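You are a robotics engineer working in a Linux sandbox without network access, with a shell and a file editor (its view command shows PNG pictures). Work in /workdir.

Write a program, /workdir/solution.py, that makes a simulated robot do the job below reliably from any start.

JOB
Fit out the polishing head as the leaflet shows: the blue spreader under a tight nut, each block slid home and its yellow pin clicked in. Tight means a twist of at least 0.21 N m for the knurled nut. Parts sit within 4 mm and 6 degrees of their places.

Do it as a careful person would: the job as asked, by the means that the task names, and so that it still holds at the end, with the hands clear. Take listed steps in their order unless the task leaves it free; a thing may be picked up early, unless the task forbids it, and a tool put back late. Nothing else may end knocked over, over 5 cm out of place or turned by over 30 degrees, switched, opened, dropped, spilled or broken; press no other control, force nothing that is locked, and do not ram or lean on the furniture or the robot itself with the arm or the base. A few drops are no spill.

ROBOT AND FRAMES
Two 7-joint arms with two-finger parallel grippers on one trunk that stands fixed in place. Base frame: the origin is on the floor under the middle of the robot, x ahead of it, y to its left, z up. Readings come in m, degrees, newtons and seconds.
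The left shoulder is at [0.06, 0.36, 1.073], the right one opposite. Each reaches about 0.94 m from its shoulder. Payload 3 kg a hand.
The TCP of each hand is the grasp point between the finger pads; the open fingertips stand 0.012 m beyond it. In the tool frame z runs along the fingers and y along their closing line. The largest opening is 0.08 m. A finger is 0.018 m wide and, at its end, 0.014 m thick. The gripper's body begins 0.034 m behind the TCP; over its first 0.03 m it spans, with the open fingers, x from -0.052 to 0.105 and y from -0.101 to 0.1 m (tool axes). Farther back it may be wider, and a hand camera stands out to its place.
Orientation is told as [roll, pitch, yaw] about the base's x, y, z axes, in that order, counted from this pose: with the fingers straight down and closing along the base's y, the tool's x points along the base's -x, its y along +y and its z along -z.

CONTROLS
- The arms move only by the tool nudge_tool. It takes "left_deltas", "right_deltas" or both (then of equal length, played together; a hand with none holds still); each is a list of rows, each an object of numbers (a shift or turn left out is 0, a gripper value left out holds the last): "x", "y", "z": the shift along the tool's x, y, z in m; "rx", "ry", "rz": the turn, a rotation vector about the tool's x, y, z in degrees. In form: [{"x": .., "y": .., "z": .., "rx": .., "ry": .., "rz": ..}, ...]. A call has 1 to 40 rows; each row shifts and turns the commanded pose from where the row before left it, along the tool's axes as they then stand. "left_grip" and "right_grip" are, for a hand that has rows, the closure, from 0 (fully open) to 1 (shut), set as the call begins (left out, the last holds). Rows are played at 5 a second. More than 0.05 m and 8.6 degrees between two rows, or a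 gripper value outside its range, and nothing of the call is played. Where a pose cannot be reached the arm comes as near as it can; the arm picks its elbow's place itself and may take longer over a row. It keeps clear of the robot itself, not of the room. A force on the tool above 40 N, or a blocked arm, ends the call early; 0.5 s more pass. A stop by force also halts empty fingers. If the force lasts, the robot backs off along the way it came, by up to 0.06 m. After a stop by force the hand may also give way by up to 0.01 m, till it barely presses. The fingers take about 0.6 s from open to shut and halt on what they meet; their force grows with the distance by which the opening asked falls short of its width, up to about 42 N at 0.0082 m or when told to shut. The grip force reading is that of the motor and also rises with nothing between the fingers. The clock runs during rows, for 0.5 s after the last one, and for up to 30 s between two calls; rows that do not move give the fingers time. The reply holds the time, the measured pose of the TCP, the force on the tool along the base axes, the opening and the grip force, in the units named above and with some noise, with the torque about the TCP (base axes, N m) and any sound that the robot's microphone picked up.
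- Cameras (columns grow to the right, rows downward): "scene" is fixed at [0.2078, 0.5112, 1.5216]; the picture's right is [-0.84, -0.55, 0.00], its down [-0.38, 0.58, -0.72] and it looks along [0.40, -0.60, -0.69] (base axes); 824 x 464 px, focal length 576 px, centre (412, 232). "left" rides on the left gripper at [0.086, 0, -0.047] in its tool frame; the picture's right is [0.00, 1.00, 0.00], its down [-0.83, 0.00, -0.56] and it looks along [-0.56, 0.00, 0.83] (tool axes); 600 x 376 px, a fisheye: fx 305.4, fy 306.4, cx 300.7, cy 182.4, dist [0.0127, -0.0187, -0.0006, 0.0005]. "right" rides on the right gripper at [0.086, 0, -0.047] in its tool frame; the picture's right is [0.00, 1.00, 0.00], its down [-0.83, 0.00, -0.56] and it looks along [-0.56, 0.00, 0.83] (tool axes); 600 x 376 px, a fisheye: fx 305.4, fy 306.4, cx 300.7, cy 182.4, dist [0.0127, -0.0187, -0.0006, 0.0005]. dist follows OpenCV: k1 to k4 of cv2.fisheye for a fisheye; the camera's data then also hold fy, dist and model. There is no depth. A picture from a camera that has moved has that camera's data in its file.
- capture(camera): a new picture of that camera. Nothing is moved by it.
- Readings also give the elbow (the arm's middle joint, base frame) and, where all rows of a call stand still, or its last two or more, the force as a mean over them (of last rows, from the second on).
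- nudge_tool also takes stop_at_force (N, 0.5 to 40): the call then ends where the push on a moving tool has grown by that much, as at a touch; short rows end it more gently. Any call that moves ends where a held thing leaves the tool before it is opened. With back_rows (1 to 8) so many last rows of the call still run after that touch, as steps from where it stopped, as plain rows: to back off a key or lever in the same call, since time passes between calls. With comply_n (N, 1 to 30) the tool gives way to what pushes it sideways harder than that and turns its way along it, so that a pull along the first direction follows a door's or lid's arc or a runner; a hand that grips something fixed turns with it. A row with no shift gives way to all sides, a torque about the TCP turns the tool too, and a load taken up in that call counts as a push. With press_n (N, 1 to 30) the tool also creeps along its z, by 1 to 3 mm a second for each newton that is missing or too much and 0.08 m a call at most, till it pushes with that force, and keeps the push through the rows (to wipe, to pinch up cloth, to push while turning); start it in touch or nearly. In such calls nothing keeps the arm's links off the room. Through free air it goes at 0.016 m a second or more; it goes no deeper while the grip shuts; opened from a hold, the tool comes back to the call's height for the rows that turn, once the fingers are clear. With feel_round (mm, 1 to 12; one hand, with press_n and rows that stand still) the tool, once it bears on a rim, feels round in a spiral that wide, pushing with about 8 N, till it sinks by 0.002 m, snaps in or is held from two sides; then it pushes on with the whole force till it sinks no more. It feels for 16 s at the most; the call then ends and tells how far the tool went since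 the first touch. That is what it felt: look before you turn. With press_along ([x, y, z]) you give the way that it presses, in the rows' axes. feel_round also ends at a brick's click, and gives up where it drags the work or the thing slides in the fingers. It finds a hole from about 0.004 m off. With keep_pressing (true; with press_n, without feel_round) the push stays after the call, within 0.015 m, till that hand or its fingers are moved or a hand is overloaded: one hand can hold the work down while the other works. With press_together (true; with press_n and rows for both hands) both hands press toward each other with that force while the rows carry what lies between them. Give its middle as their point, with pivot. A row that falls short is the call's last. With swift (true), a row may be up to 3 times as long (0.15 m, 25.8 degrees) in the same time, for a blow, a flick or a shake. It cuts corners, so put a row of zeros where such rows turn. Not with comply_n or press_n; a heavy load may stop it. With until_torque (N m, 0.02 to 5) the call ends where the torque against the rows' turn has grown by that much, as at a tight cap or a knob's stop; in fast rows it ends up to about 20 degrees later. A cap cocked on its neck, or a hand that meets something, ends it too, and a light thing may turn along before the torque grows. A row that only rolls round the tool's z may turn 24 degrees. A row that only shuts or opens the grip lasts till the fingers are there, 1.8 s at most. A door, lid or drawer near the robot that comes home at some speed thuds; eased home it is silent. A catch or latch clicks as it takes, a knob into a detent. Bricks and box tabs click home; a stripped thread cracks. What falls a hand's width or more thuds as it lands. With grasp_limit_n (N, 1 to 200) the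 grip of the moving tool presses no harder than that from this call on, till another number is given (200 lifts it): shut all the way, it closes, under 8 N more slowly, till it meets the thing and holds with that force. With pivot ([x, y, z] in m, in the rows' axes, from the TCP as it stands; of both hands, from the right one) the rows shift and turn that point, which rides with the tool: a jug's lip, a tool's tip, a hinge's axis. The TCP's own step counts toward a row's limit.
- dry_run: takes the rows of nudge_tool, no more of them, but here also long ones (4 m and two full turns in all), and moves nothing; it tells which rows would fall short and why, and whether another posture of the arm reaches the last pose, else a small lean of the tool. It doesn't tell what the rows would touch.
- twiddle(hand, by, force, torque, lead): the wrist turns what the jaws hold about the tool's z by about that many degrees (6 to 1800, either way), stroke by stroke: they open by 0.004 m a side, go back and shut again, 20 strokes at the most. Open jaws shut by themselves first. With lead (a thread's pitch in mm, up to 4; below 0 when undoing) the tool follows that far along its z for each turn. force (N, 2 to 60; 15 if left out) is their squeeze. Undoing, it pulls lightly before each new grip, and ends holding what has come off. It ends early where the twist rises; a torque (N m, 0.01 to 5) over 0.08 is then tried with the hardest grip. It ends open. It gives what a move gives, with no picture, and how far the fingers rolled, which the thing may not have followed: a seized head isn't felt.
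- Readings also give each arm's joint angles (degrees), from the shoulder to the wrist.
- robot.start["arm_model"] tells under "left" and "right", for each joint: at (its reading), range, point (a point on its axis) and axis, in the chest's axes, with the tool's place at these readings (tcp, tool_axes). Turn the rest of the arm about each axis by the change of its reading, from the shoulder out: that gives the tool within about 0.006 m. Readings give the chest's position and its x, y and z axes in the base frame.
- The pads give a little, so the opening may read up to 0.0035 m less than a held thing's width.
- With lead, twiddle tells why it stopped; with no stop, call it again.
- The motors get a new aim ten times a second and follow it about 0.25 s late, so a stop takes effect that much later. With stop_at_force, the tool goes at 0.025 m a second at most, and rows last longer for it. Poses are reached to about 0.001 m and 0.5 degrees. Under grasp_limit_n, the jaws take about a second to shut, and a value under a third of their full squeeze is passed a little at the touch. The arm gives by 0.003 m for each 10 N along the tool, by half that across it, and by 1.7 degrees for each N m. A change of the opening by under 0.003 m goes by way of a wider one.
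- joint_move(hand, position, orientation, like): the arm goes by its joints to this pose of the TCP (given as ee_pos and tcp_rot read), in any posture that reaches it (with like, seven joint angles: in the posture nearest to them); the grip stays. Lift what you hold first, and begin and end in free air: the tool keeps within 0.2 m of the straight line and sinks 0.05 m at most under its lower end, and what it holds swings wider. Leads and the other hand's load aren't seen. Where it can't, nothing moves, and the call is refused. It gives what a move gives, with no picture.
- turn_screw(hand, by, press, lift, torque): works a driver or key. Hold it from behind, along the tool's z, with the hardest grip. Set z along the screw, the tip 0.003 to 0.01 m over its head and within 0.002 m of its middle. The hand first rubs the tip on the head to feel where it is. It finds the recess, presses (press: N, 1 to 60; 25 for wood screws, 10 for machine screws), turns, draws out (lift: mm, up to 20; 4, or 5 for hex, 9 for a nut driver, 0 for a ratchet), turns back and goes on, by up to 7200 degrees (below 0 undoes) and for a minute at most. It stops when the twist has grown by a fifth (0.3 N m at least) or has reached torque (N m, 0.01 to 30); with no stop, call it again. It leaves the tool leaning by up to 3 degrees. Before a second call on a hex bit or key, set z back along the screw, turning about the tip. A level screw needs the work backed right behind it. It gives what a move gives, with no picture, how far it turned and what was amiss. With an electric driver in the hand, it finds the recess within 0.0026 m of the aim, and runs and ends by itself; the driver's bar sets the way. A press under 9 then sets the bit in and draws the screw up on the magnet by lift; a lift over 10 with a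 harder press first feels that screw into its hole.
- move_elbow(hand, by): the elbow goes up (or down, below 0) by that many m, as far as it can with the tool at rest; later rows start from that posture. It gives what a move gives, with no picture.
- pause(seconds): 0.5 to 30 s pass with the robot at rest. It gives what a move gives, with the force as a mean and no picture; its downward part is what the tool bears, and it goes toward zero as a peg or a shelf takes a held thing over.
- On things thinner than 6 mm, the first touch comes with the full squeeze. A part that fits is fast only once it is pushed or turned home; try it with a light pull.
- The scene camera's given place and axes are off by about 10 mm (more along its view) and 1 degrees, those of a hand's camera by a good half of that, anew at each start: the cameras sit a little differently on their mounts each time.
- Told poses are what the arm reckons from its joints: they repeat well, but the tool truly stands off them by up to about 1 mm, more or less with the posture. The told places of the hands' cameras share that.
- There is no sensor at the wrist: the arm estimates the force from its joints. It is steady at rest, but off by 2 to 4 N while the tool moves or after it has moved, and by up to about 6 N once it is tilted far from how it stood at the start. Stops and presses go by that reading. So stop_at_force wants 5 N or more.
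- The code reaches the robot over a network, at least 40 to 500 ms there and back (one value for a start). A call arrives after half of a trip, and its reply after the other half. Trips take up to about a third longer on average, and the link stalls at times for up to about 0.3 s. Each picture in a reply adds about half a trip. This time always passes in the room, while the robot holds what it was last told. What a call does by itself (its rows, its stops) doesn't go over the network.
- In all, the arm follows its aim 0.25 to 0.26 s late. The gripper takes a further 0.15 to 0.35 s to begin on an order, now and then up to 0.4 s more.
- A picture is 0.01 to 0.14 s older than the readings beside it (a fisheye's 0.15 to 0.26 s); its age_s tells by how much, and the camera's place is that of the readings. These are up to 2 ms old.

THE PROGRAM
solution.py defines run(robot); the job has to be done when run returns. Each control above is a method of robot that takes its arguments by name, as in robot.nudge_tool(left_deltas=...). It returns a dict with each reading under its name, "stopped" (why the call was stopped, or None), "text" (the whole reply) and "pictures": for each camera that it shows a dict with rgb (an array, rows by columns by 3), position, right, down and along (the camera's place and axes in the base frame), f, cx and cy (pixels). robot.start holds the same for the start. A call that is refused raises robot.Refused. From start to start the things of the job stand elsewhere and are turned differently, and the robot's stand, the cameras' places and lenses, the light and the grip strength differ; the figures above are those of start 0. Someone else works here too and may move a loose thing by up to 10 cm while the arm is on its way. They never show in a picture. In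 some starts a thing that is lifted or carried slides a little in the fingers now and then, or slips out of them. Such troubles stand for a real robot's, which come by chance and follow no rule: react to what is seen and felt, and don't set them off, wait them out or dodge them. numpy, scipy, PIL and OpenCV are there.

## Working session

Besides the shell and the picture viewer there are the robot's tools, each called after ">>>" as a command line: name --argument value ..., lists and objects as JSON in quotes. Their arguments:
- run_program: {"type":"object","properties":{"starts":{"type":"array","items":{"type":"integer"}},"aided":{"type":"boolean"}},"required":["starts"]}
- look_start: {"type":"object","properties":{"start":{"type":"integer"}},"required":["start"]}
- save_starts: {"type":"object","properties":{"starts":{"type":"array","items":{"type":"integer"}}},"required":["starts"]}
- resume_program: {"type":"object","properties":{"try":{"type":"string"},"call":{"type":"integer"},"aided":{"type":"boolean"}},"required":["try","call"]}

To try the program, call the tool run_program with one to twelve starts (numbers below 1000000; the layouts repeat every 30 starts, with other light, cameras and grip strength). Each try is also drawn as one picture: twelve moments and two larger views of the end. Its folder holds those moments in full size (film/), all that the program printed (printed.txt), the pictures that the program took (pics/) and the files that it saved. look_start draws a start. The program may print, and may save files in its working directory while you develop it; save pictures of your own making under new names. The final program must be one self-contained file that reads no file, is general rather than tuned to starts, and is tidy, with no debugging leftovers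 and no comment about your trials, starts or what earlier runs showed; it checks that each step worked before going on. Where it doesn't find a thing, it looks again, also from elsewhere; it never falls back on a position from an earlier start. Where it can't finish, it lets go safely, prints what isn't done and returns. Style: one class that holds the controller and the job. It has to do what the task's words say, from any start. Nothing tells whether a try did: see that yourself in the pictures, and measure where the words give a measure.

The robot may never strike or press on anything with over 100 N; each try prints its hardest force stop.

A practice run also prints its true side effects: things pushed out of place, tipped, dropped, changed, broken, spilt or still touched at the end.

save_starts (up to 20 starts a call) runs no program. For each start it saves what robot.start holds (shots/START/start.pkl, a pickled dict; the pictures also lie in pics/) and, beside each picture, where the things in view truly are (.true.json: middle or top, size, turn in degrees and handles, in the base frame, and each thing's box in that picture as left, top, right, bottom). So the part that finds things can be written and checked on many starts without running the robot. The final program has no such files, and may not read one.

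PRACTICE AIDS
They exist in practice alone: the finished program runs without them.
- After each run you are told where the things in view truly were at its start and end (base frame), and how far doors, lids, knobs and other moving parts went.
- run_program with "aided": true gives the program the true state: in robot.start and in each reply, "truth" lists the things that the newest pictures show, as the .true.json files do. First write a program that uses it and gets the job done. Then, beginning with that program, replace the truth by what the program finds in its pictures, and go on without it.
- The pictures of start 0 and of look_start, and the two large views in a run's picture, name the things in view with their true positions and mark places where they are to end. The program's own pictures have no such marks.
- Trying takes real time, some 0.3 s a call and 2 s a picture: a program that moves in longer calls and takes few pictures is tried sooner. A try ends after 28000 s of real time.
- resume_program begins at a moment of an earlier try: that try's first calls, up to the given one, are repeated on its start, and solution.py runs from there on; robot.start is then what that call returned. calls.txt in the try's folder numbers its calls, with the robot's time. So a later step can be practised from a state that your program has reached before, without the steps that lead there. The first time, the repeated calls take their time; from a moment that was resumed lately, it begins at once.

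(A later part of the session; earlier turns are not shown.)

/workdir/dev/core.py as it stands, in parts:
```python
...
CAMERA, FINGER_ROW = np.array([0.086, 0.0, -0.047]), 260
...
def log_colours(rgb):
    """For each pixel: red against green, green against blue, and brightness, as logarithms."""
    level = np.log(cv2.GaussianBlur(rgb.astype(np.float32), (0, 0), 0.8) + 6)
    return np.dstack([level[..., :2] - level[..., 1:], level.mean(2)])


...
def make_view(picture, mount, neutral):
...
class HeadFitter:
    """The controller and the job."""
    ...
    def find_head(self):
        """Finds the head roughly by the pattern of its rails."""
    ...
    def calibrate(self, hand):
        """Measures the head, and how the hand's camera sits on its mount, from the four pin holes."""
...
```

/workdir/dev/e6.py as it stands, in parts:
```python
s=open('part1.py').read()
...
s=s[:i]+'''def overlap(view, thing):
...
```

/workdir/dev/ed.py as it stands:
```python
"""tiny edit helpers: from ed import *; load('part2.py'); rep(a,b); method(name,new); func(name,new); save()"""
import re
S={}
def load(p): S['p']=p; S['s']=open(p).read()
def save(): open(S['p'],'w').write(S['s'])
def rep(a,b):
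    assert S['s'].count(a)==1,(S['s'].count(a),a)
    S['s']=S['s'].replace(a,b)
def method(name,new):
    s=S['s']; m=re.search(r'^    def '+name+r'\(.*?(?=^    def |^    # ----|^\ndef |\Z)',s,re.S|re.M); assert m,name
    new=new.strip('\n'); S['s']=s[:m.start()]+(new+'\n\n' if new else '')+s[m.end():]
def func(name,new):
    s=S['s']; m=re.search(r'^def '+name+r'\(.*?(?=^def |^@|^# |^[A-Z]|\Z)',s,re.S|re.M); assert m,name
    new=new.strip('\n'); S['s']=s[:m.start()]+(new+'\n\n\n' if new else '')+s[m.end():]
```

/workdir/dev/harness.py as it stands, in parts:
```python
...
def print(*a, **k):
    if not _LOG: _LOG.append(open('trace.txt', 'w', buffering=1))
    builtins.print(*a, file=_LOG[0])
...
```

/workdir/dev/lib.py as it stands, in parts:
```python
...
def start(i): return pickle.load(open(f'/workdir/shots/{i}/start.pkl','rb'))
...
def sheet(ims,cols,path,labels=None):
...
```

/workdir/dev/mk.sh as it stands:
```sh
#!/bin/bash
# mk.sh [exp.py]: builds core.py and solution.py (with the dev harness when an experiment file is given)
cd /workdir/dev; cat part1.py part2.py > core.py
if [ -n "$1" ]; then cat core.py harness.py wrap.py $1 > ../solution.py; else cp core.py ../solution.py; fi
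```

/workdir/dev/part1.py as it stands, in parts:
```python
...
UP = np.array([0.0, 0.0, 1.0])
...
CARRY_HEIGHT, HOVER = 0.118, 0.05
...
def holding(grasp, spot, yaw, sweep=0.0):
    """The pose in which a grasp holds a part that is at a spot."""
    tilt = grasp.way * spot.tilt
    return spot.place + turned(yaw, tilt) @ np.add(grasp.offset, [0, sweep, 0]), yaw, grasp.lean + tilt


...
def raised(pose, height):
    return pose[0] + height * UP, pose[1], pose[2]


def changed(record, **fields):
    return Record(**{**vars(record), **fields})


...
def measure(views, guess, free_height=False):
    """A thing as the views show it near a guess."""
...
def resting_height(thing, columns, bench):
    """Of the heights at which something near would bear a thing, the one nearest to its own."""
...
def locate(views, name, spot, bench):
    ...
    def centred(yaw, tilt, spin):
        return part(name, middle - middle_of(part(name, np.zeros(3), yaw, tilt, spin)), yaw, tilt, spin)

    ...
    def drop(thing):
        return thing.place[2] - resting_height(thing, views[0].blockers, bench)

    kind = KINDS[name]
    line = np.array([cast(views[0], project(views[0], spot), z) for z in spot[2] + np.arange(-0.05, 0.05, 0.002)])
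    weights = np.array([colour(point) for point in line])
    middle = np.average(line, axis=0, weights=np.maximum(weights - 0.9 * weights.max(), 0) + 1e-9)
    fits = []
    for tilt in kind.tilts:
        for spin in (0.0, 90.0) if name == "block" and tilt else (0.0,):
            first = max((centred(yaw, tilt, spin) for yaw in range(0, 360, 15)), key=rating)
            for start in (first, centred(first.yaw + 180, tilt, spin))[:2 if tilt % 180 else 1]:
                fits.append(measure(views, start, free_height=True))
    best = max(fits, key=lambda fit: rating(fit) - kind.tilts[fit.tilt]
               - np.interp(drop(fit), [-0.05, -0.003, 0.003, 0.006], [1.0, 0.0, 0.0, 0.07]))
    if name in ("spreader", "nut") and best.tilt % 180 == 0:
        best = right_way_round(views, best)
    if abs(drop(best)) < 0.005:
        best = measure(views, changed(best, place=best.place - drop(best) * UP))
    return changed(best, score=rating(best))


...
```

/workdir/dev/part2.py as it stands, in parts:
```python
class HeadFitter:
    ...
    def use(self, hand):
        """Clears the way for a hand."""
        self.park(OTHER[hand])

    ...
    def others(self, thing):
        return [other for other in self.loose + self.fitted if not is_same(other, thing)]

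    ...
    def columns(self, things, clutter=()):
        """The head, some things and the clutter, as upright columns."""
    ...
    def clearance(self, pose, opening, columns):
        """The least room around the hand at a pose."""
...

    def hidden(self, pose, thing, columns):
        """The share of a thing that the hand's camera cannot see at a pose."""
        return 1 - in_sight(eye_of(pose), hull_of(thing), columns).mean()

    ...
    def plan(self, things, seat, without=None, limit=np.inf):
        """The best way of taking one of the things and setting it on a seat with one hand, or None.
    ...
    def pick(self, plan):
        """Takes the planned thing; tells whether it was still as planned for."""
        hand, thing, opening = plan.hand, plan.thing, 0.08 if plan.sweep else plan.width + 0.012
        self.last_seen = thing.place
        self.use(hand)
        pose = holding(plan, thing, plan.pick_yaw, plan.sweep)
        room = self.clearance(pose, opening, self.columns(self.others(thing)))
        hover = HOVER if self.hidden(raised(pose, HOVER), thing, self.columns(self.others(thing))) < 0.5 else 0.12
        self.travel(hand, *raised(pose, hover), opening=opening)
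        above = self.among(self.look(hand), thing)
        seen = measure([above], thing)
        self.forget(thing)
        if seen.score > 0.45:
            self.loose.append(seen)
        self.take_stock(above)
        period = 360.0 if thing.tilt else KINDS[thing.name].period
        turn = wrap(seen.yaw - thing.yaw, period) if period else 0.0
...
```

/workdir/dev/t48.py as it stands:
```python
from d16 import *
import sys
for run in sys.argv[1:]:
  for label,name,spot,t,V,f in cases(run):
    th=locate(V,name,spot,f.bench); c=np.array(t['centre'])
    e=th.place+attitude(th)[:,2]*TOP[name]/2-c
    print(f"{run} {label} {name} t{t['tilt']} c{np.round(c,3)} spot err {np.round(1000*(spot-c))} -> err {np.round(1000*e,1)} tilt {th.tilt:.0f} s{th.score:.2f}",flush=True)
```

View /workdir/v/a.png

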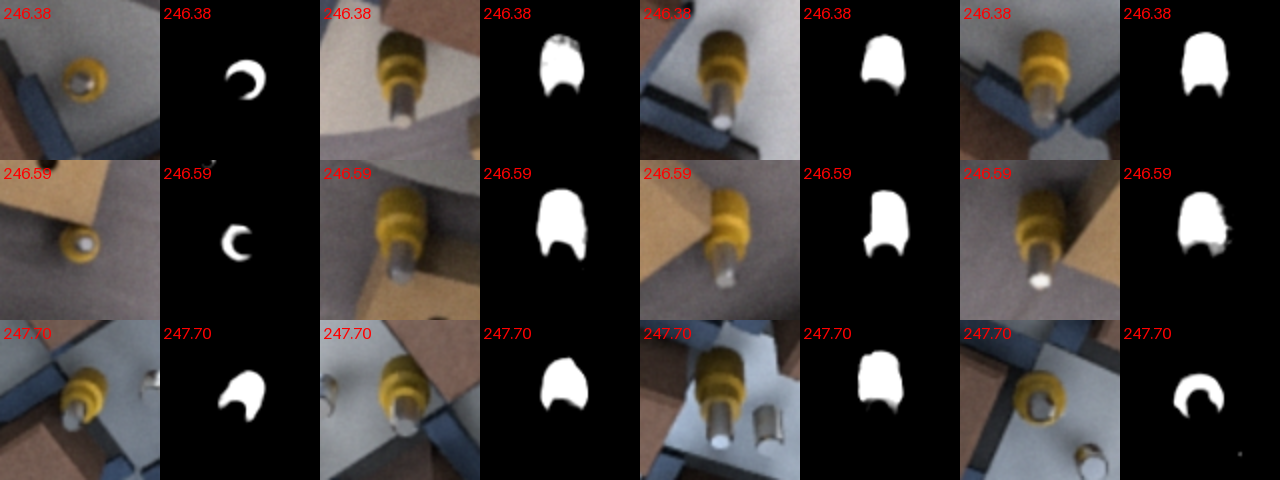

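```bash
cd /workdir/dev; (python3 t48.py 016 017 018 019 022 023 025 > /tmp/loc_old.txt 2>&1); python3 - <<'E'
import sys; sys.path.insert(0,'/workdir/dev')
from ed import *
load('part1.py')
rep('''            for start in (first, centred(first.yaw + 180, tilt, spin))[:2 if tilt % 180 else 1]:
                fits.append(measure(views, start, free_height=True))
''','''            fits.append(measure(views, first, free_height=True))
            fits.append(measure(views, centred(first.yaw + 180, tilt, spin), free_height=True) if tilt % 180
                        else landed(first))
''')
rep('''        return thing.place[2] - resting_height(thing, views[0].blockers, bench)

''','''        return thing.place[2] - resting_height(thing, views[0].blockers, bench)

    def landed(thing):
        return measure(views, changed(thing, place=thing.place - drop(thing) * UP))

''')
rep('''        best = measure(views, changed(best, place=best.place - drop(best) * UP))
''','''        best = landed(best)
''')
save()
load('part2.py')
rep('''        hand, thing, opening = plan.hand, plan.thing, 0.08 if plan.sweep else plan.width + 0.012
        self.last_seen = thing.place
        self.use(hand)
        pose = holding(plan, thing, plan.pick_yaw, plan.sweep)
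        room = self.clearance(pose, opening, self.columns(self.others(thing)))
        hover = HOVER if self.hidden(raised(pose, HOVER), thing, self.columns(self.others(thing))) < 0.5 else 0.12
''','''        hand, thing, columns = plan.hand, plan.thing, self.columns(self.others(plan.thing))
        self.last_seen = thing.place
        self.use(hand)
        pose = holding(plan, thing, plan.pick_yaw, plan.sweep)
        opening = 0.08 if plan.sweep else self.safest_opening(pose, plan.width, columns)
        room = self.clearance(pose, opening, columns)
        hover = HOVER if self.hidden(raised(pose, HOVER), thing, columns) < 0.5 else 0.12
''')
rep('''    def hidden(self, pose, thing, columns):
''','''    def safest_opening(self, pose, width, columns):
        """The opening that shares the room best between a part of some width and what stands around it."""
        return width + max((0.012, 0.008, 0.005),
                           key=lambda play: min(self.clearance(pose, width + play, columns), play / 2))

    def hidden(self, pose, thing, columns):
''')
save()
E
./mk.sh; python3 t48.py 016 017 018 019 022 023 025 > /tmp/loc_new.txt 2>&1; wc -l /tmp/loc_old.txt /tmp/loc_new.txt; diff <(sed 's/spot err[^>]*>//' /tmp/loc_old.txt) <(sed 's/spot err[^>]*>//' /tmp/loc_new.txt) | grep '^[<>]' | sort -k2,3 -s | awk '!(/025 246\.(1[2-6]|7|9|4|6|10)/)' | cut -c1-120 | head -60
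```

```text
Still running in the background as job /tmp/bash_jobs.1000/3b226bb3a6ea (pid 10800).
```

```bash
wc -l /tmp/loc_old.txt /tmp/loc_new.txt; ps aux | grep t48 | head -3; free -m | head -2
```

```text
  161 /tmp/loc_old.txt
   31 /tmp/loc_new.txt
  192 total
agent    11133  0.0  0.0   4320  2688 ?        S    04:21   0:00 grep t48
               total        used        free      shared  buff/cache   available
Mem:            3984         558        2849          13         822        3425
```

```bash
cd /workdir/dev; python3 - <<'E'
import re,numpy as np
def load(p):
    D={}
    for l in open(p):
        m=re.match(r'(\d+ \S+) (\w+) t(\d+) c\[(.*?)\] spot.*-> err \[(.*?)\] tilt (\d+) s([\d.]+)',l)
        if m: D[m[1]]=(m[2],int(m[3]),m[4],np.array(m[5].split(),float),int(m[6]),float(m[7]))
        else: print(l[:100])
    return D
A,B=load('/tmp/loc_old.txt'),load('/tmp/loc_new.txt')
ok=lambda r:abs(r[1]-r[4])<25 and np.linalg.norm(r[3])<4 and r[5]>.55
print(len(A),sum(map(ok,A.values())),sum(map(ok,B.values())))
seen=set()
for k in A:
    if (not ok(A[k]) or not ok(B[k])) and (A[k][2],ok(A[k]),ok(B[k])) not in seen:
        seen.add((A[k][2],ok(A[k]),ok(B[k]))); print(k,*A[k][:3],'|',*A[k][3:],'|',*B[k][3:])
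E
```

```text
161 136 153
016 90.45 pin 67  0.748 -0.114  0.774 | [1.4 1.9 3.6] 90 0.78 | [1.4 1.9 3.6] 90 0.78
017 122.18 spreader 172 0.689 0.002 0.777 | [-0.2 -1.9  0.1] 0 0.85 | [-0.6 -1.8  0.1] 180 0.87
017 130.17 spreader 180 0.652 0.007 0.768 | [-0.4  1.2  5.5] 180 0.8 | [-0.4  1.2  5.5] 180 0.8
017 137.60 block 7 0.609 0.143 0.742 | [-0.4 -3.3 -4.3] 0 0.9 | [-0.4 -3.3 -4.3] 0 0.9
017 137.70 block 7 0.61  0.143 0.742 | [ 0.5 -2.5 -4.3] 0 0.9 | [ 0.5 -2.5 -4.3] 0 0.9
017 137.80 block 7 0.61  0.144 0.742 | [ 0.2 -2.8 -4.3] 0 0.9 | [ 0.2 -2.8 -4.3] 0 0.9
025 246.38 pin 180  0.624 -0.182  0.782 | [ -1.7   0.8 -10.7] 90 0.46 | [ 1.4  0.  -0.7] 180 0.65
025 247.70 pin 180  0.753 -0.251  0.787 | [12.2 -3.3 -9.9] 90 0.59 | [12.2 -3.3 -9.9] 90 0.59
025 250.91 pin 90  0.596 -0.148  0.728 | [-5.8 -5.9  9.5] 180 0.52 | [-5.8 -5.9  9.5] 180 0.52
```

```bash
cd /workdir/dev; ./mk.sh; awk 'length>120' ../solution.py; python3 -c "import ast;ast.parse(open('/workdir/solution.py').read())"; md5sum ../solution.py; cp ../solution.py final_026.py
```

```text
74eec6a70e1432c89631822a6fdb46b1  ../solution.py
```

>>> run_program --starts '[274,275,276,277,278,279,280,281,282,283,284,285]' --aided false

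```text
start 274: the program ran to its end; ended at 783 s after 404 calls; force stops 0; side effects: none; picture: runs/026_start274/film.png
truly, at the start (base frame, m): water spreader middle [0.692, 0.045, 0.724], turned -161.0 degrees; abrasive block middle [0.593, -0.098, 0.738], turned -101.0 degrees; abrasive block middle [0.602, 0.052, 0.738], turned 31.0 degrees; abrasive block middle [0.631, 0.198, 0.738], turned 4.0 degrees; abrasive block middle [0.731, 0.336, 0.738], turned 124.0 degrees; knurled nut middle [0.732, 0.176, 0.728], turned 115.0 degrees; locking pin middle [0.681, -0.08, 0.747], turned -75.0 degrees; locking pin middle [0.692, -0.118, 0.747], turned -75.0 degrees; locking pin middle [0.702, -0.157, 0.747], turned -75.0 degrees; locking pin middle [0.713, -0.195, 0.747], turned -75.0 degrees; pin rack middle [0.697, -0.138, 0.731], turned -75.0 degrees; laid stone strip middle [0.855, 0.257, 0.728], turned 44.0 degrees; laid stone strip middle [0.853, 0.152, 0.728], turned 44.0 degrees; laid stone strip middle [0.866, 0.204, 0.728], turned -46.0 degrees; laid stone strip middle [0.879, 0.256, 0.728], turned 44.0 degrees; laid stone strip middle [0.868, 0.309, 0.728], turned -46.0 degrees
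truly, at the end (base frame, m): water spreader middle [0.795, -0.075, 0.773], turned 90.0 degrees; abrasive block middle [0.835, -0.116, 0.782], turned 135.0 degrees; abrasive block middle [0.754, -0.035, 0.782], turned -45.0 degrees; abrasive block middle [0.836, -0.034, 0.782], turned 45.0 degrees; abrasive block middle [0.754, -0.115, 0.782], turned -135.0 degrees; knurled nut middle [0.795, -0.075, 0.786], turned -86.0 degrees; locking pin middle [0.728, -0.009, 0.769], turned -110.0 degrees; locking pin middle [0.729, -0.142, 0.769], turned -60.0 degrees; locking pin middle [0.861, -0.142, 0.769], turned -152.0 degrees; locking pin middle [0.862, -0.008, 0.77], turned -173.0 degrees
Trouble: the left arm was stopped: stopped in row 8 (left hand): the held thing left the tool; the commanded pose is now the measured one
The polishing head is fitted out.

start 275: the program ran to its end; ended at 653 s after 338 calls; force stops 0; side effects: none; picture: runs/026_start275/film.png
truly, at the start (base frame, m): water spreader middle [0.599, 0.239, 0.724], turned 79.0 degrees; abrasive block middle [0.637, 0.01, 0.738], turned 154.0 degrees; abrasive block middle [0.678, 0.172, 0.738], turned 18.0 degrees; abrasive block middle [0.665, 0.087, 0.738], turned 179.0 degrees; abrasive block middle [0.727, 0.271, 0.738], turned -113.0 degrees; knurled nut middle [0.587, 0.089, 0.728], turned 99.0 degrees; locking pin middle [0.604, -0.088, 0.747], turned -77.0 degrees; locking pin middle [0.613, -0.127, 0.747], turned -77.0 degrees; locking pin middle [0.623, -0.166, 0.747], turned -77.0 degrees; locking pin middle [0.632, -0.205, 0.747], turned -77.0 degrees; pin rack middle [0.618, -0.147, 0.731], turned -77.0 degrees
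truly, at the end (base frame, m): water spreader middle [0.796, -0.075, 0.773], turned 1.0 degrees; abrasive block middle [0.835, -0.034, 0.782], turned 45.0 degrees; abrasive block middle [0.754, -0.035, 0.782], turned 135.0 degrees; abrasive block middle [0.835, -0.116, 0.782], turned 135.0 degrees; abrasive block middle [0.754, -0.116, 0.782], turned 45.0 degrees; knurled nut middle [0.795, -0.075, 0.786], turned -106.0 degrees; locking pin middle [0.861, -0.009, 0.77], turned 88.0 degrees; locking pin middle [0.729, -0.009, 0.769], turned -173.0 degrees; locking pin middle [0.729, -0.142, 0.769], turned -52.0 degrees; locking pin middle [0.861, -0.141, 0.77], turned 17.0 degrees; pin rack middle [0.618, -0.147, 0.731], turned -76.0 degrees
The polishing head is fitted out.

start 276: the program ran to its end; ended at 558 s after 337 calls; force stops 0; side effects: none; picture: runs/026_start276/film.png
truly, at the start (base frame, m): water spreader middle [0.617, -0.03, 0.724], turned -4.0 degrees; abrasive block middle [0.562, 0.208, 0.738], turned 162.0 degrees; abrasive block middle [0.516, -0.113, 0.738], turned 170.0 degrees; abrasive block middle [0.521, 0.038, 0.738], turned 36.0 degrees; abrasive block middle [0.62, 0.081, 0.738], turned -124.0 degrees; knurled nut middle [0.613, -0.302, 0.728], turned 122.0 degrees; locking pin middle [0.522, -0.208, 0.747], turned -88.0 degrees; locking pin middle [0.523, -0.248, 0.747], turned -88.0 degrees; locking pin middle [0.524, -0.288, 0.747], turned -88.0 degrees; locking pin middle [0.526, -0.328, 0.747], turned -88.0 degrees; pin rack middle [0.524, -0.268, 0.731], turned -88.0 degrees; laid stone strip middle [0.755, 0.157, 0.728], turned 44.0 degrees; laid stone strip middle [0.766, 0.104, 0.728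], turned -46.0 degrees; laid stone strip middle [0.753, 0.052, 0.728], turned 44.0 degrees; laid stone strip middle [0.779, 0.156, 0.728], turned 44.0 degrees; laid stone strip middle [0.768, 0.209, 0.728], turned -46.0 degrees
truly, at the end (base frame, m): water spreader middle [0.696, -0.175, 0.773], turned -45.0 degrees; abrasive block middle [0.655, -0.216, 0.782], turned -135.0 degrees; abrasive block middle [0.655, -0.134, 0.782], turned 135.0 degrees; abrasive block middle [0.736, -0.135, 0.782], turned -135.0 degrees; abrasive block middle [0.735, -0.216, 0.782], turned -45.0 degrees; knurled nut middle [0.695, -0.175, 0.786], turned -57.0 degrees; locking pin middle [0.761, -0.109, 0.769], turned 92.0 degrees; locking pin middle [0.762, -0.242, 0.769], turned 2.0 degrees; locking pin middle [0.628, -0.108, 0.769], turned -177.0 degrees; locking pin middle [0.629, -0.242, 0.769], turned -43.0 degrees; pin rack middle [0.524, -0.268, 0.731], turned -88.0 degrees
The polishing head is fitted out.

start 277: the program ran to its end; ended at 548 s after 334 calls; force stops 0; side effects: none; picture: runs/026_start277/film.png
truly, at the start (base frame, m): water spreader middle [0.681, 0.012, 0.724], turned -89.0 degrees; abrasive block middle [0.58, 0.123, 0.738], turned -73.0 degrees; abrasive block middle [0.651, -0.078, 0.738], turned -66.0 degrees; abrasive block middle [0.605, 0.019, 0.738], turned 161.0 degrees; abrasive block middle [0.701, 0.099, 0.738], turned 110.0 degrees; knurled nut middle [0.796, -0.095, 0.728], turned 100.0 degrees; locking pin middle [0.577, -0.237, 0.747], turned -71.0 degrees; locking pin middle [0.59, -0.275, 0.747], turned -71.0 degrees; locking pin middle [0.602, -0.313, 0.747], turned -71.0 degrees; locking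 pin middle [0.615, -0.351, 0.747], turned -71.0 degrees; pin rack middle [0.596, -0.294, 0.731], turned -71.0 degrees; laid stone strip middle [0.805, 0.107, 0.728], turned 44.0 degrees; laid stone strip middle [0.808, 0.212, 0.728], turned 44.0 degrees; laid stone strip middle [0.818, 0.159, 0.728], turned -46.0 degrees; laid stone strip middle [0.829, 0.106, 0.728], turned 44.0 degrees; laid stone strip middle [0.816, 0.054, 0.728], turned -46.0 degrees
truly, at the end (base frame, m): water spreader middle [0.746, -0.225, 0.773], turned -90.0 degrees; abrasive block middle [0.786, -0.266, 0.782], turned -45.0 degrees; abrasive block middle [0.704, -0.184, 0.782], turned 135.0 degrees; abrasive block middle [0.786, -0.185, 0.782], turned 45.0 degrees; abrasive block middle [0.705, -0.266, 0.782], turned -135.0 degrees; knurled nut middle [0.745, -0.225, 0.786], turned 5.0 degrees; locking pin middle [0.679, -0.292, 0.769], turned -32.0 degrees; locking pin middle [0.678, -0.159, 0.769], turned -93.0 degrees; locking pin middle [0.812, -0.292, 0.769], turned 89.0 degrees; locking pin middle [0.811, -0.158, 0.769], turned 175.0 degrees; pin rack middle [0.596, -0.294, 0.731], turned -71.0 degrees
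The polishing head is fitted out.

start 278: the program ran to its end; ended at 575 s after 342 calls; force stops 0; side effects: none; picture: runs/026_start278/film.png
truly, at the start (base frame, m): water spreader middle [0.641, 0.005, 0.724], turned 36.0 degrees; abrasive block middle [0.546, -0.041, 0.738], turned 60.0 degrees; abrasive block middle [0.591, 0.134, 0.738], turned 32.0 degrees; abrasive block middle [0.503, 0.059, 0.738], turned 84.0 degrees; abrasive block middle [0.517, 0.24, 0.738], turned 36.0 degrees; knurled nut middle [0.676, 0.087, 0.728], turned 178.0 degrees; locking pin middle [0.532, -0.15, 0.747], turned -80.0 degrees; locking pin middle [0.539, -0.19, 0.747], turned -80.0 degrees; locking pin middle [0.545, -0.229, 0.747], turned -80.0 degrees; locking pin middle [0.552, -0.269, 0.747], turned -80.0 degrees; pin rack middle [0.542, -0.209, 0.731], turned -80.0 degrees; laid stone strip middle [0.755, 0.207, 0.728], turned 44.0 degrees; laid stone strip middle [0.766, 0.154, 0.728], turned -46.0 degrees; laid stone strip middle [0.753, 0.102, 0.728], turned 44.0 degrees; laid stone strip middle [0.779, 0.206, 0.728], turned 44.0 degrees; laid stone strip middle [0.768, 0.259, 0.728], turned -46.0 degrees
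truly, at the end (base frame, m): water spreader middle [0.696, -0.124, 0.773], turned 135.0 degrees; abrasive block middle [0.655, -0.084, 0.782], turned -45.0 degrees; abrasive block middle [0.736, -0.085, 0.782], turned -135.0 degrees; abrasive block middle [0.655, -0.166, 0.782], turned 45.0 degrees; abrasive block middle [0.736, -0.166, 0.782], turned 135.0 degrees; knurled nut middle [0.695, -0.125, 0.786], turned -11.0 degrees; locking pin middle [0.762, -0.059, 0.769], turned 94.0 degrees; locking pin middle [0.762, -0.192, 0.769], turned 4.0 degrees; locking pin middle [0.628, -0.058, 0.769], turned -176.0 degrees; locking pin middle [0.629, -0.192, 0.769], turned -45.0 degrees; pin rack middle [0.542, -0.209, 0.731], turned -80.0 degrees
The polishing head is fitted out.

start 279: the program ran to its end; ended at 771 s after 390 calls; force stops 0; side effects: none; picture: runs/026_start279/film.png
truly, at the start (base frame, m): water spreader middle [0.595, 0.062, 0.724], turned 102.0 degrees; abrasive block middle [0.628, 0.168, 0.738], turned 114.0 degrees; abrasive block middle [0.646, -0.05, 0.738], turned 24.0 degrees; abrasive block middle [0.692, 0.259, 0.738], turned -128.0 degrees; abrasive block middle [0.683, 0.061, 0.738], turned -11.0 degrees; knurled nut middle [0.829, 0.001, 0.728], turned -152.0 degrees; locking pin middle [0.663, -0.143, 0.747], turned -83.0 degrees; locking pin middle [0.667, -0.183, 0.747], turned -83.0 degrees; locking pin middle [0.672, -0.223, 0.747], turned -83.0 degrees; locking pin middle [0.677, -0.262, 0.747], turned -83.0 degrees; pin rack middle [0.67, -0.203, 0.731], turned -83.0 degrees
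truly, at the end (base frame, m): water spreader middle [0.795, -0.125, 0.773], turned 90.0 degrees; abrasive block middle [0.836, -0.084, 0.782], turned 45.0 degrees; abrasive block middle [0.836, -0.165, 0.782], turned 135.0 degrees; abrasive block middle [0.755, -0.166, 0.782], turned -135.0 degrees; abrasive block middle [0.755, -0.084, 0.782], turned -45.0 degrees; knurled nut middle [0.795, -0.125, 0.786], turned -178.0 degrees; locking pin middle [0.729, -0.191, 0.769], turned -58.0 degrees; locking pin middle [0.728, -0.058, 0.769], turned -178.0 degrees; locking pin middle [0.861, -0.192, 0.769], turned 11.0 degrees; locking pin middle [0.862, -0.058, 0.77], turned 92.0 degrees
The polishing head is fitted out.

start 280: the program ran to its end; ended at 735 s after 419 calls; force stops 0; side effects: none; picture: runs/026_start280/film.png
truly, at the start (base frame, m): water spreader middle [0.596, 0.11, 0.724], turned 56.0 degrees; abrasive block middle [0.46, 0.023, 0.738], turned -52.0 degrees; abrasive block middle [0.446, 0.118, 0.738], turned 40.0 degrees; abrasive block middle [0.536, 0.193, 0.738], turned 99.0 degrees; abrasive block middle [0.611, 0.195, 0.738], turned -68.0 degrees; knurled nut middle [0.52, 0.302, 0.728], turned -63.0 degrees; locking pin middle [0.48, -0.067, 0.747], turned -85.0 degrees; locking pin middle [0.483, -0.107, 0.747], turned -85.0 degrees; locking pin middle [0.486, -0.147, 0.747], turned -85.0 degrees; locking pin middle [0.489, -0.187, 0.747], turned -85.0 degrees; pin rack middle [0.485, -0.127, 0.731], turned -85.0 degrees; laid stone strip middle [0.705, 0.257, 0.728], turned 44.0 degrees; laid stone strip middle [0.718, 0.309, 0.728], turned -46.0 degrees; laid stone strip middle [0.729, 0.257,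 0.728], turned 44.0 degrees; laid stone strip middle [0.708, 0.362, 0.728], turned 44.0 degrees; laid stone strip middle [0.716, 0.204, 0.728], turned -46.0 degrees
truly, at the end (base frame, m): water spreader middle [0.645, -0.076, 0.773], turned 45.0 degrees; abrasive block middle [0.685, -0.034, 0.782], turned -135.0 degrees; abrasive block middle [0.686, -0.116, 0.782], turned 135.0 degrees; abrasive block middle [0.605, -0.034, 0.782], turned -45.0 degrees; abrasive block middle [0.605, -0.116, 0.782], turned 45.0 degrees; knurled nut middle [0.645, -0.075, 0.786], turned -6.0 degrees; locking pin middle [0.712, -0.008, 0.769], turned -173.0 degrees; locking pin middle [0.711, -0.141, 0.769], turned -14.0 degrees; locking pin middle [0.578, -0.008, 0.769], turned -174.0 degrees; locking pin middle [0.579, -0.141, 0.769], turned -60.0 degrees; pin rack middle [0.484, -0.127, 0.731], turned -85.0 degrees
Trouble: the left arm was stopped: stopped in row 7 (left hand): the held thing left the tool; the commanded pose is now the measured one
The polishing head is fitted out.

start 281: the program ran to its end; ended at 670 s after 395 calls; force stops 0; side effects: none; picture: runs/026_start281/film.png
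truly, at the start (base frame, m): water spreader middle [0.739, 0.176, 0.724], turned 39.0 degrees; abrasive block middle [0.658, -0.053, 0.738], turned 20.0 degrees; abrasive block middle [0.745, -0.016, 0.738], turned 168.0 degrees; abrasive block middle [0.74, 0.083, 0.738], turned 141.0 degrees; abrasive block middle [0.619, 0.126, 0.738], turned 153.0 degrees; knurled nut middle [0.693, -0.288, 0.728], turned -29.0 degrees; locking pin middle [0.583, -0.192, 0.747], turned -82.0 degrees; locking pin middle [0.588, -0.232, 0.747], turned -82.0 degrees; locking pin middle [0.594, -0.271, 0.747], turned -82.0 degrees; locking pin middle [0.599, -0.311, 0.747], turned -82.0 degrees; pin rack middle [0.591, -0.251, 0.731], turned -82.0 degrees; laid stone strip middle [0.858, 0.262, 0.728], turned 44.0 degrees; laid stone strip middle [0.868, 0.209, 0.728], turned -46.0 degrees; laid stone strip middle [0.855, 0.157, 0.728], turned 44.0 degrees; laid stone strip middle [0.871, 0.315, 0.728], turned -46.0 degrees; laid stone strip middle [0.881, 0.262, 0.728], turned 44.0 degrees
truly, at the end (base frame, m): water spreader middle [0.796, -0.175, 0.773], turned 0.0 degrees; abrasive block middle [0.836, -0.135, 0.782], turned -135.0 degrees; abrasive block middle [0.755, -0.134, 0.782], turned 135.0 degrees; abrasive block middle [0.754, -0.215, 0.782], turned -135.0 degrees; abrasive block middle [0.835, -0.216, 0.782], turned -45.0 degrees; knurled nut middle [0.795, -0.175, 0.786], turned 160.0 degrees; locking pin middle [0.861, -0.108, 0.769], turned 91.0 degrees; locking pin middle [0.861, -0.242, 0.769], turned 3.0 degrees; locking pin middle [0.728, -0.242, 0.769], turned -47.0 degrees; locking pin middle [0.729, -0.109, 0.769], turned -94.0 degrees; pin rack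 middle [0.591, -0.251, 0.731], turned -82.0 degrees
Trouble: the right arm was stopped: stopped in row 8 (right hand): the held thing left the tool; the commanded pose is now the measured one
The polishing head is fitted out.

start 282: the program ran to its end; ended at 638 s after 348 calls; force stops 0; side effects: none; picture: runs/026_start282/film.png
truly, at the start (base frame, m): water spreader middle [0.578, 0.089, 0.724], turned -19.0 degrees; abrasive block middle [0.701, 0.118, 0.738], turned -65.0 degrees; abrasive block middle [0.59, 0.367, 0.738], turned 66.0 degrees; abrasive block middle [0.615, 0.261, 0.738], turned -9.0 degrees; abrasive block middle [0.673, 0.34, 0.738], turned -60.0 degrees; knurled nut middle [0.697, 0.229, 0.728], turned -47.0 degrees; locking pin middle [0.604, 0.007, 0.747], turned -70.0 degrees; locking pin middle [0.617, -0.031, 0.747], turned -70.0 degrees; locking pin middle [0.631, -0.068, 0.747], turned -70.0 degrees; locking pin middle [0.645, -0.106, 0.747], turned -70.0 degrees; pin rack middle [0.624, -0.049, 0.731], turned -70.0 degrees
truly, at the end (base frame, m): water spreader middle [0.745, -0.024, 0.773], turned 45.0 degrees; abrasive block middle [0.785, -0.066, 0.782], turned 135.0 degrees; abrasive block middle [0.785, 0.016, 0.782], turned -135.0 degrees; abrasive block middle [0.705, 0.016, 0.782], turned -45.0 degrees; abrasive block middle [0.704, -0.066, 0.782], turned 45.0 degrees; knurled nut middle [0.745, -0.025, 0.786], turned 18.0 degrees; locking pin middle [0.811, 0.041, 0.77], turned 175.0 degrees; locking pin middle [0.811, -0.091, 0.769], turned 86.0 degrees; locking pin middle [0.678, -0.092, 0.769], turned -58.0 degrees; locking pin middle [0.678, 0.042, 0.769], turned -176.0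 degrees
The polishing head is fitted out.

start 283: the program ran to its end; ended at 820 s after 416 calls; force stops 0; side effects: none; picture: runs/026_start283/film.png
truly, at the start (base frame, m): water spreader middle [0.721, 0.112, 0.724], turned -103.0 degrees; abrasive block middle [0.626, 0.045, 0.738], turned -123.0 degrees; abrasive block middle [0.607, 0.162, 0.738], turned 22.0 degrees; abrasive block middle [0.6, 0.25, 0.738], turned 108.0 degrees; abrasive block middle [0.743, 0.295, 0.738], turned 132.0 degrees; knurled nut middle [0.682, 0.373, 0.728], turned 169.0 degrees; locking pin middle [0.654, -0.053, 0.747], turned -71.0 degrees; locking pin middle [0.667, -0.091, 0.747], turned -71.0 degrees; locking pin middle [0.68, -0.129, 0.747], turned -71.0 degrees; locking pin middle [0.693, -0.167, 0.747], turned -71.0 degrees; pin rack middle [0.674, -0.11, 0.731], turned -71.0 degrees
truly, at the end (base frame, m): water spreader middle [0.794, -0.025, 0.773], turned -51.0 degrees; abrasive block middle [0.835, -0.066, 0.782], turned 135.0 degrees; abrasive block middle [0.754, -0.066, 0.782], turned 45.0 degrees; abrasive block middle [0.836, 0.016, 0.782], turned -135.0 degrees; abrasive block middle [0.754, 0.015, 0.782], turned 135.0 degrees; knurled nut middle [0.795, -0.025, 0.786], turned 163.0 degrees; locking pin middle [0.861, 0.041, 0.769], turned -105.0 degrees; locking pin middle [0.728, 0.041, 0.769], turned -90.0 degrees; locking pin middle [0.729, -0.092, 0.769], turned -47.0 degrees
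Trouble: the right arm was stopped: stopped in row 7 (right hand): the held thing left the tool; the commanded pose is now the measured one
The polishing head is fitted out.

start 284: the program ran to its end; ended at 690 s after 342 calls; force stops 0; side effects: none; picture: runs/026_start284/film.png
truly, at the start (base frame, m): water spreader middle [0.696, -0.267, 0.724], turned -32.0 degrees; abrasive block middle [0.541, 0.024, 0.738], turned -116.0 degrees; abrasive block middle [0.603, 0.27, 0.738], turned -175.0 degrees; abrasive block middle [0.523, 0.167, 0.738], turned 19.0 degrees; abrasive block middle [0.658, 0.189, 0.738], turned 39.0 degrees; knurled nut middle [0.644, 0.056, 0.728], turned 178.0 degrees; locking pin middle [0.501, -0.143, 0.747], turned -98.0 degrees; locking pin middle [0.495, -0.183, 0.747], turned -98.0 degrees; locking pin middle [0.49, -0.222, 0.747], turned -98.0 degrees; locking pin middle [0.484, -0.262, 0.747], turned -98.0 degrees; laid stone strip middle [0.755, 0.207, 0.728], turned 44.0 degrees; laid stone strip middle [0.768, 0.259, 0.728], turned -46.0 degrees; laid stone strip middle [0.758, 0.312, 0.728], turned 44.0 degrees; laid stone strip middle [0.779, 0.207, 0.728], turned 44.0 degrees; pin rack middle [0.492, -0.203, 0.731], turned -98.0 degrees; laid stone strip middle [0.766, 0.154, 0.728], turned -46.0 degrees
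truly, at the end (base frame, m): water spreader middle [0.695, -0.124, 0.773], turned -90.0 degrees; abrasive block middle [0.736, -0.165, 0.782], turned -45.0 degrees; abrasive block middle [0.655, -0.084, 0.782], turned 135.0 degrees; abrasive block middle [0.736, -0.085, 0.782], turned -135.0 degrees; abrasive block middle [0.655, -0.166, 0.782], turned -135.0 degrees; knurled nut middle [0.695, -0.125, 0.786], turned -22.0 degrees; locking pin middle [0.762, -0.058, 0.769], turned 93.0 degrees; locking pin middle [0.762, -0.192, 0.769], turned 8.0 degrees; locking pin middle [0.628, -0.059, 0.769], turned -175.0 degrees; locking pin middle [0.629, -0.191, 0.769], turned -60.0 degrees; pin rack middle [0.492, -0.203, 0.731], turned -98.0 degrees
The polishing head is fitted out.

start 285: the program ran to its end; ended at 48 s after 27 calls; force stops 0; side effects: none; picture: runs/026_start285/film.png
truly, at the start (base frame, m): water spreader middle [0.535, 0.029, 0.724], turned -124.0 degrees; abrasive block middle [0.347, -0.166, 0.738], turned -75.0 degrees; abrasive block middle [0.327, 0.198, 0.738], turned 69.0 degrees; abrasive block middle [0.247, 0.249, 0.738], turned 114.0 degrees; abrasive block middle [0.28, 0.014, 0.738], turned 24.0 degrees; knurled nut middle [0.355, 0.285, 0.728], turned 37.0 degrees; locking pin middle [0.255, -0.075, 0.747], turned -100.0 degrees; locking pin middle [0.249, -0.114, 0.747], turned -100.0 degrees; locking pin middle [0.242, -0.154, 0.747], turned -100.0 degrees; locking pin middle [0.236, -0.193, 0.747], turned -100.0 degrees; laid stone strip middle [0.611, 0.202, 0.728], turned -46.0 degrees; laid stone strip middle [0.635, 0.202, 0.728], turned -46.0 degrees; laid stone strip middle [0.587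, 0.202, 0.728], turned -46.0 degrees; laid stone strip middle [0.659, 0.201, 0.728], turned -46.0 degrees; laid stone strip middle [0.564, 0.203, 0.728], turned -46.0 degrees; laid stone strip middle [0.624, 0.255, 0.728], turned 44.0 degrees
truly, at the end (base frame, m): water spreader middle [0.535, 0.029, 0.724], turned -124.0 degrees; abrasive block middle [0.347, -0.166, 0.738], turned -75.0 degrees; abrasive block middle [0.327, 0.198, 0.738], turned 69.0 degrees; abrasive block middle [0.247, 0.249, 0.738], turned 114.0 degrees; abrasive block middle [0.28, 0.014, 0.738], turned 24.0 degrees; knurled nut middle [0.355, 0.285, 0.728], turned 37.0 degrees; locking pin middle [0.255, -0.075, 0.747], turned -100.0 degrees; locking pin middle [0.249, -0.114, 0.747], turned -100.0 degrees; locking pin middle [0.242, -0.154, 0.747], turned -100.0 degrees; locking pin middle [0.236, -0.193, 0.747], turned -100.0 degrees; broken stone strip middle [0.483, 0.528, 0.724], turned -28.0 degrees; broken stone strip middle [0.511, 0.622, 0.724], turned -98.0 degrees; nail brush middle [0.595, 0.555, 0.737], turned -98.0 degrees; laid stone strip middle [0.521, 0.414, 0.728], turned -46.0 degrees; pin rack middle [0.246, -0.134, 0.731], turned -100.0 degrees; laid stone strip middle [0.545, 0.414, 0.728], turned -46.0 degrees
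Trouble: the right camera could not make out the holes of the head
Not fitted: 1 x spreader, 1 x nut, 4 x block, 4 x pin
```

```bash
cd /workdir/dev; ls ../runs/026_start285 ../runs/026_start285/pics; cut -c1-150 ../runs/026_start285/calls.txt | head -8; python3 - <<'E'
from lib import *
import glob
from PIL import Image
fs=sorted(glob.glob('/workdir/runs/026_start285/pics/*.png'))
ims=[cv2.resize(np.array(Image.open(f).convert('RGB')),(400,250)) for f in fs]
sheet(ims,4,'/workdir/v/a.png',[f.split('/')[-1] for f in fs])
E
```

```text
../runs/026_start285:
calls.txt
film
film.png
pics
printed.txt
solution.py

../runs/026_start285/pics:
000_left.json
000_left.png
000_right.json
000_right.png
000_scene.json
000_scene.png
005_right.json
005_right.png
008_right.json
008_right.png
012_right.json
012_right.png
016_right.json
016_right.png
020_right.json
020_right.png
024_right.json
024_right.png
028_right.json
028_right.png
032_right.json
032_right.png
1 2.7 s joint_move
2 4.9 s nudge_tool
3 6.2 s pause
4 6.6 s capture
5 9.0 s nudge_tool
6 10.3 s pause
7 10.7 s capture
8 14.4 s nudge_tool
```

View /workdir/v/a.png

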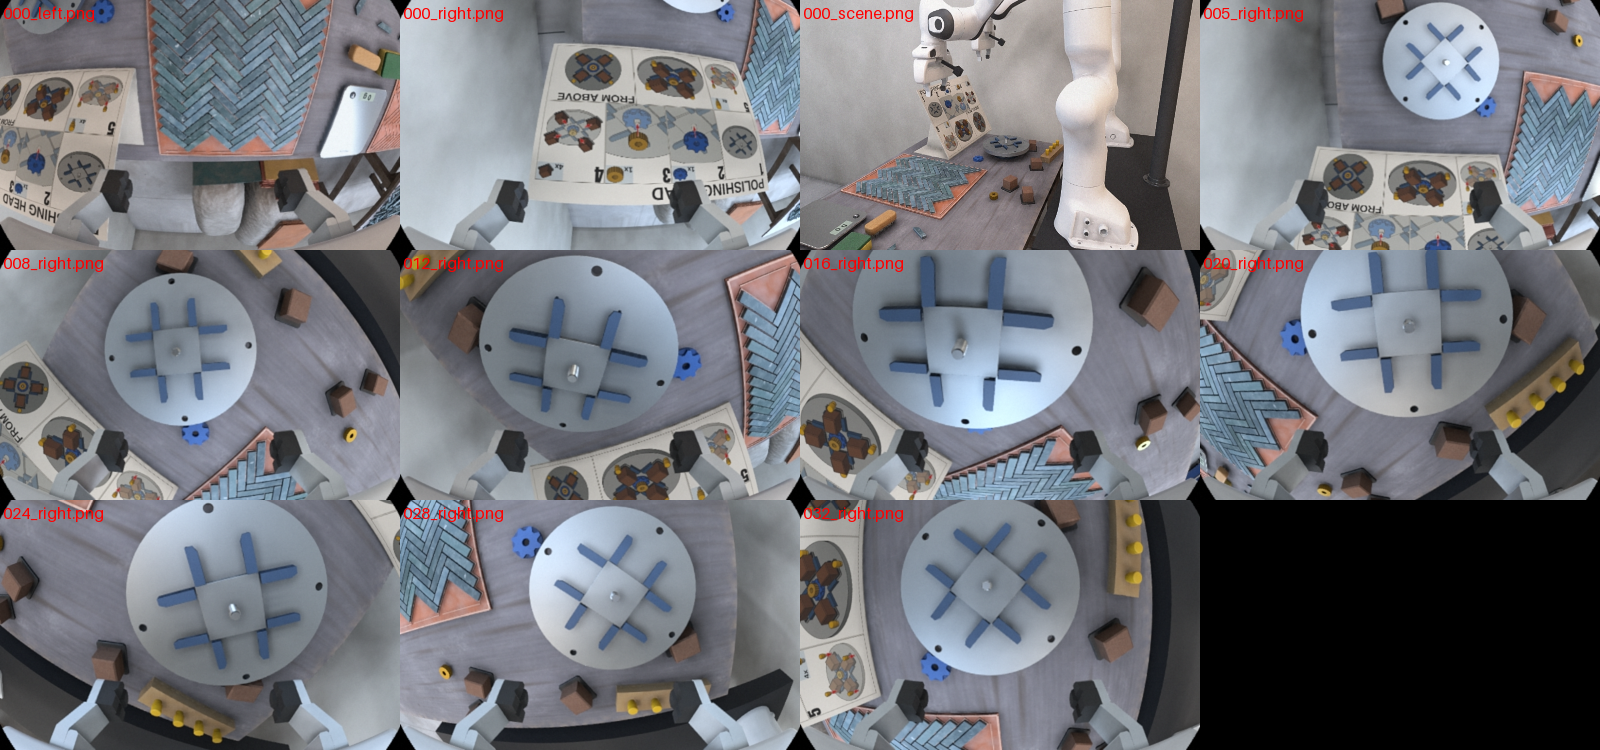

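```bash
cd /workdir/dev; cat > t50.py <<'E'
import json,glob,sys,lib,core
from core import *
from PIL import Image
def pic(f):
    d=json.load(open(f[:-4]+'.json')); d['rgb']=np.array(Image.open(f).convert('RGB')); return d
d=sys.argv[1]; fs=sorted(glob.glob(d+'/pics/*.png'))
class R: start=dict(lib.start(15)); 
R.start['pictures']={f.split('_')[-1][:-4]:pic(f) for f in fs[:3]}
f=HeadFitter(R); rest=fs[3:]
f.use=lambda h:None; f.travel=lambda *a,**k:None
def look(hand):
    p=pic(rest.pop(0)); 
    if hand not in f.neutral: f.neutral[hand]=np.median(log_colours(p['rgb'])[:FINGER_ROW],axis=(0,1))
    return make_view(p,f.mount[hand],f.neutral[hand])
f.look=look
f.find_head(); print('head',f.head,f.slot_yaw)
ls=core.least_squares
def lsq(fun,x,**k):
    r=ls(fun,x,**k)
    if len(x)==10: print(k['loss'],np.round(r.x,4),'res',np.round(np.hypot(*r.fun[:-10].reshape(-1,2).T),1))
    return r
core.least_squares=lsq
np.set_printoptions(suppress=True,linewidth=220)
f.calibrate('right')
E
cat ../runs/026_start285/pics/008_right.json | tr -d '\n ' | cut -c1-500; echo; python3 t50.py ../runs/026_start285 2>&1 | tail -22
```

```text
{"position":[0.4138,-0.0626,1.0234],"right":[-0.6436,0.7654,-0.0002],"down":[0.7558,0.6356,0.1575],"along":[0.1207,0.1012,-0.9876],"f":305.4,"cx":300.7,"cy":182.4,"fy":306.4,"dist":[0.0127,-0.0187,-0.0006,0.0005],"model":"fisheye","age_s":0.169}

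head [ 0.43  -0.048  0.764] 42.0
soft_l1 [ 0.4454 -0.0469  0.764  41.0752  0.0005 -0.0008  0.0003  0.0014  0.0009 -0.0002] res [0.]
cauchy [ 0.4454 -0.0469  0.764  41.0946  0.0005 -0.0008  0.0003  0.0014  0.0009 -0.0002] res [0.]
soft_l1 [ 0.4389 -0.0577  0.7644 41.9755 -0.0055  0.0297  0.0336  0.1185  0.019   0.0314] res [1.2 1.  0.6 0.5]
cauchy [ 0.4306 -0.0464  0.7641 41.8001  0.0085  0.0013  0.0383  0.0031  0.0106  0.0016] res [0. 0. 0.]
soft_l1 [ 0.4306 -0.0463  0.7645 41.7902  0.0078  0.0017  0.0376  0.0045  0.0138  0.0018] res [0.1 0.1 0. ]
cauchy [ 0.4306 -0.0464  0.7641 41.7977  0.0085  0.0013  0.0383  0.0031  0.0106  0.0016] res [0. 0. 0.]
soft_l1 [ 0.4306 -0.0463  0.7645 41.7902  0.0078  0.0017  0.0376  0.0045  0.0138  0.0018] res [0.1 0.1 0. ]
cauchy [ 0.4306 -0.0464  0.7641 41.7977  0.0085  0.0013  0.0383  0.0031  0.0106  0.0016] res [0. 0. 0.]
soft_l1 [ 0.4294 -0.0558  0.7564 45.5845  0.0024  0.0057  0.0469  0.0518  0.0152 -0.0453] res [1.8 0.7 0.7 0.4]
cauchy [ 0.4353 -0.0554  0.7642 41.9084  0.0006 -0.0009  0.0383  0.0023  0.0026  0.0003] res [0. 0.]
soft_l1 [ 0.4368 -0.054   0.7492 36.8464 -0.0354 -0.0044  0.0468 -0.0099  0.146   0.0922] res [ 4.   0.9  2.1  0.9 11.1  4.5  2.9]
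cauchy [ 0.4332 -0.0526  0.7631 30.4751 -0.0043  0.0207  0.0451  0.0797 -0.0022  0.1561] res [0.2 0.2 0.1 0. ]
soft_l1 [ 0.442  -0.0556  0.7524 38.4944 -0.0175  0.0136  0.0372  0.0577  0.062   0.0871] res [ 0.8  1.  10.2 28.5  5.4 11.8  0.4  0.4]
cauchy [ 0.4402 -0.0525  0.7638 43.144  -0.0098  0.0146  0.0228  0.0321  0.0505  0.0027] res [ 8.2  4.4  0.2  3.3 16.3  4.1  3.5  0.1]
Traceback (most recent call last):
  File "/workdir/dev/t50.py", line 24, in <module>
    f.calibrate('right')
    ~~~~~~~~~~~^^^^^^^^^
  File "/workdir/dev/core.py", line 943, in calibrate
    raise RuntimeError(f"the {hand} camera could not make out the holes of the head")
RuntimeError: the right camera could not make out the holes of the head
```

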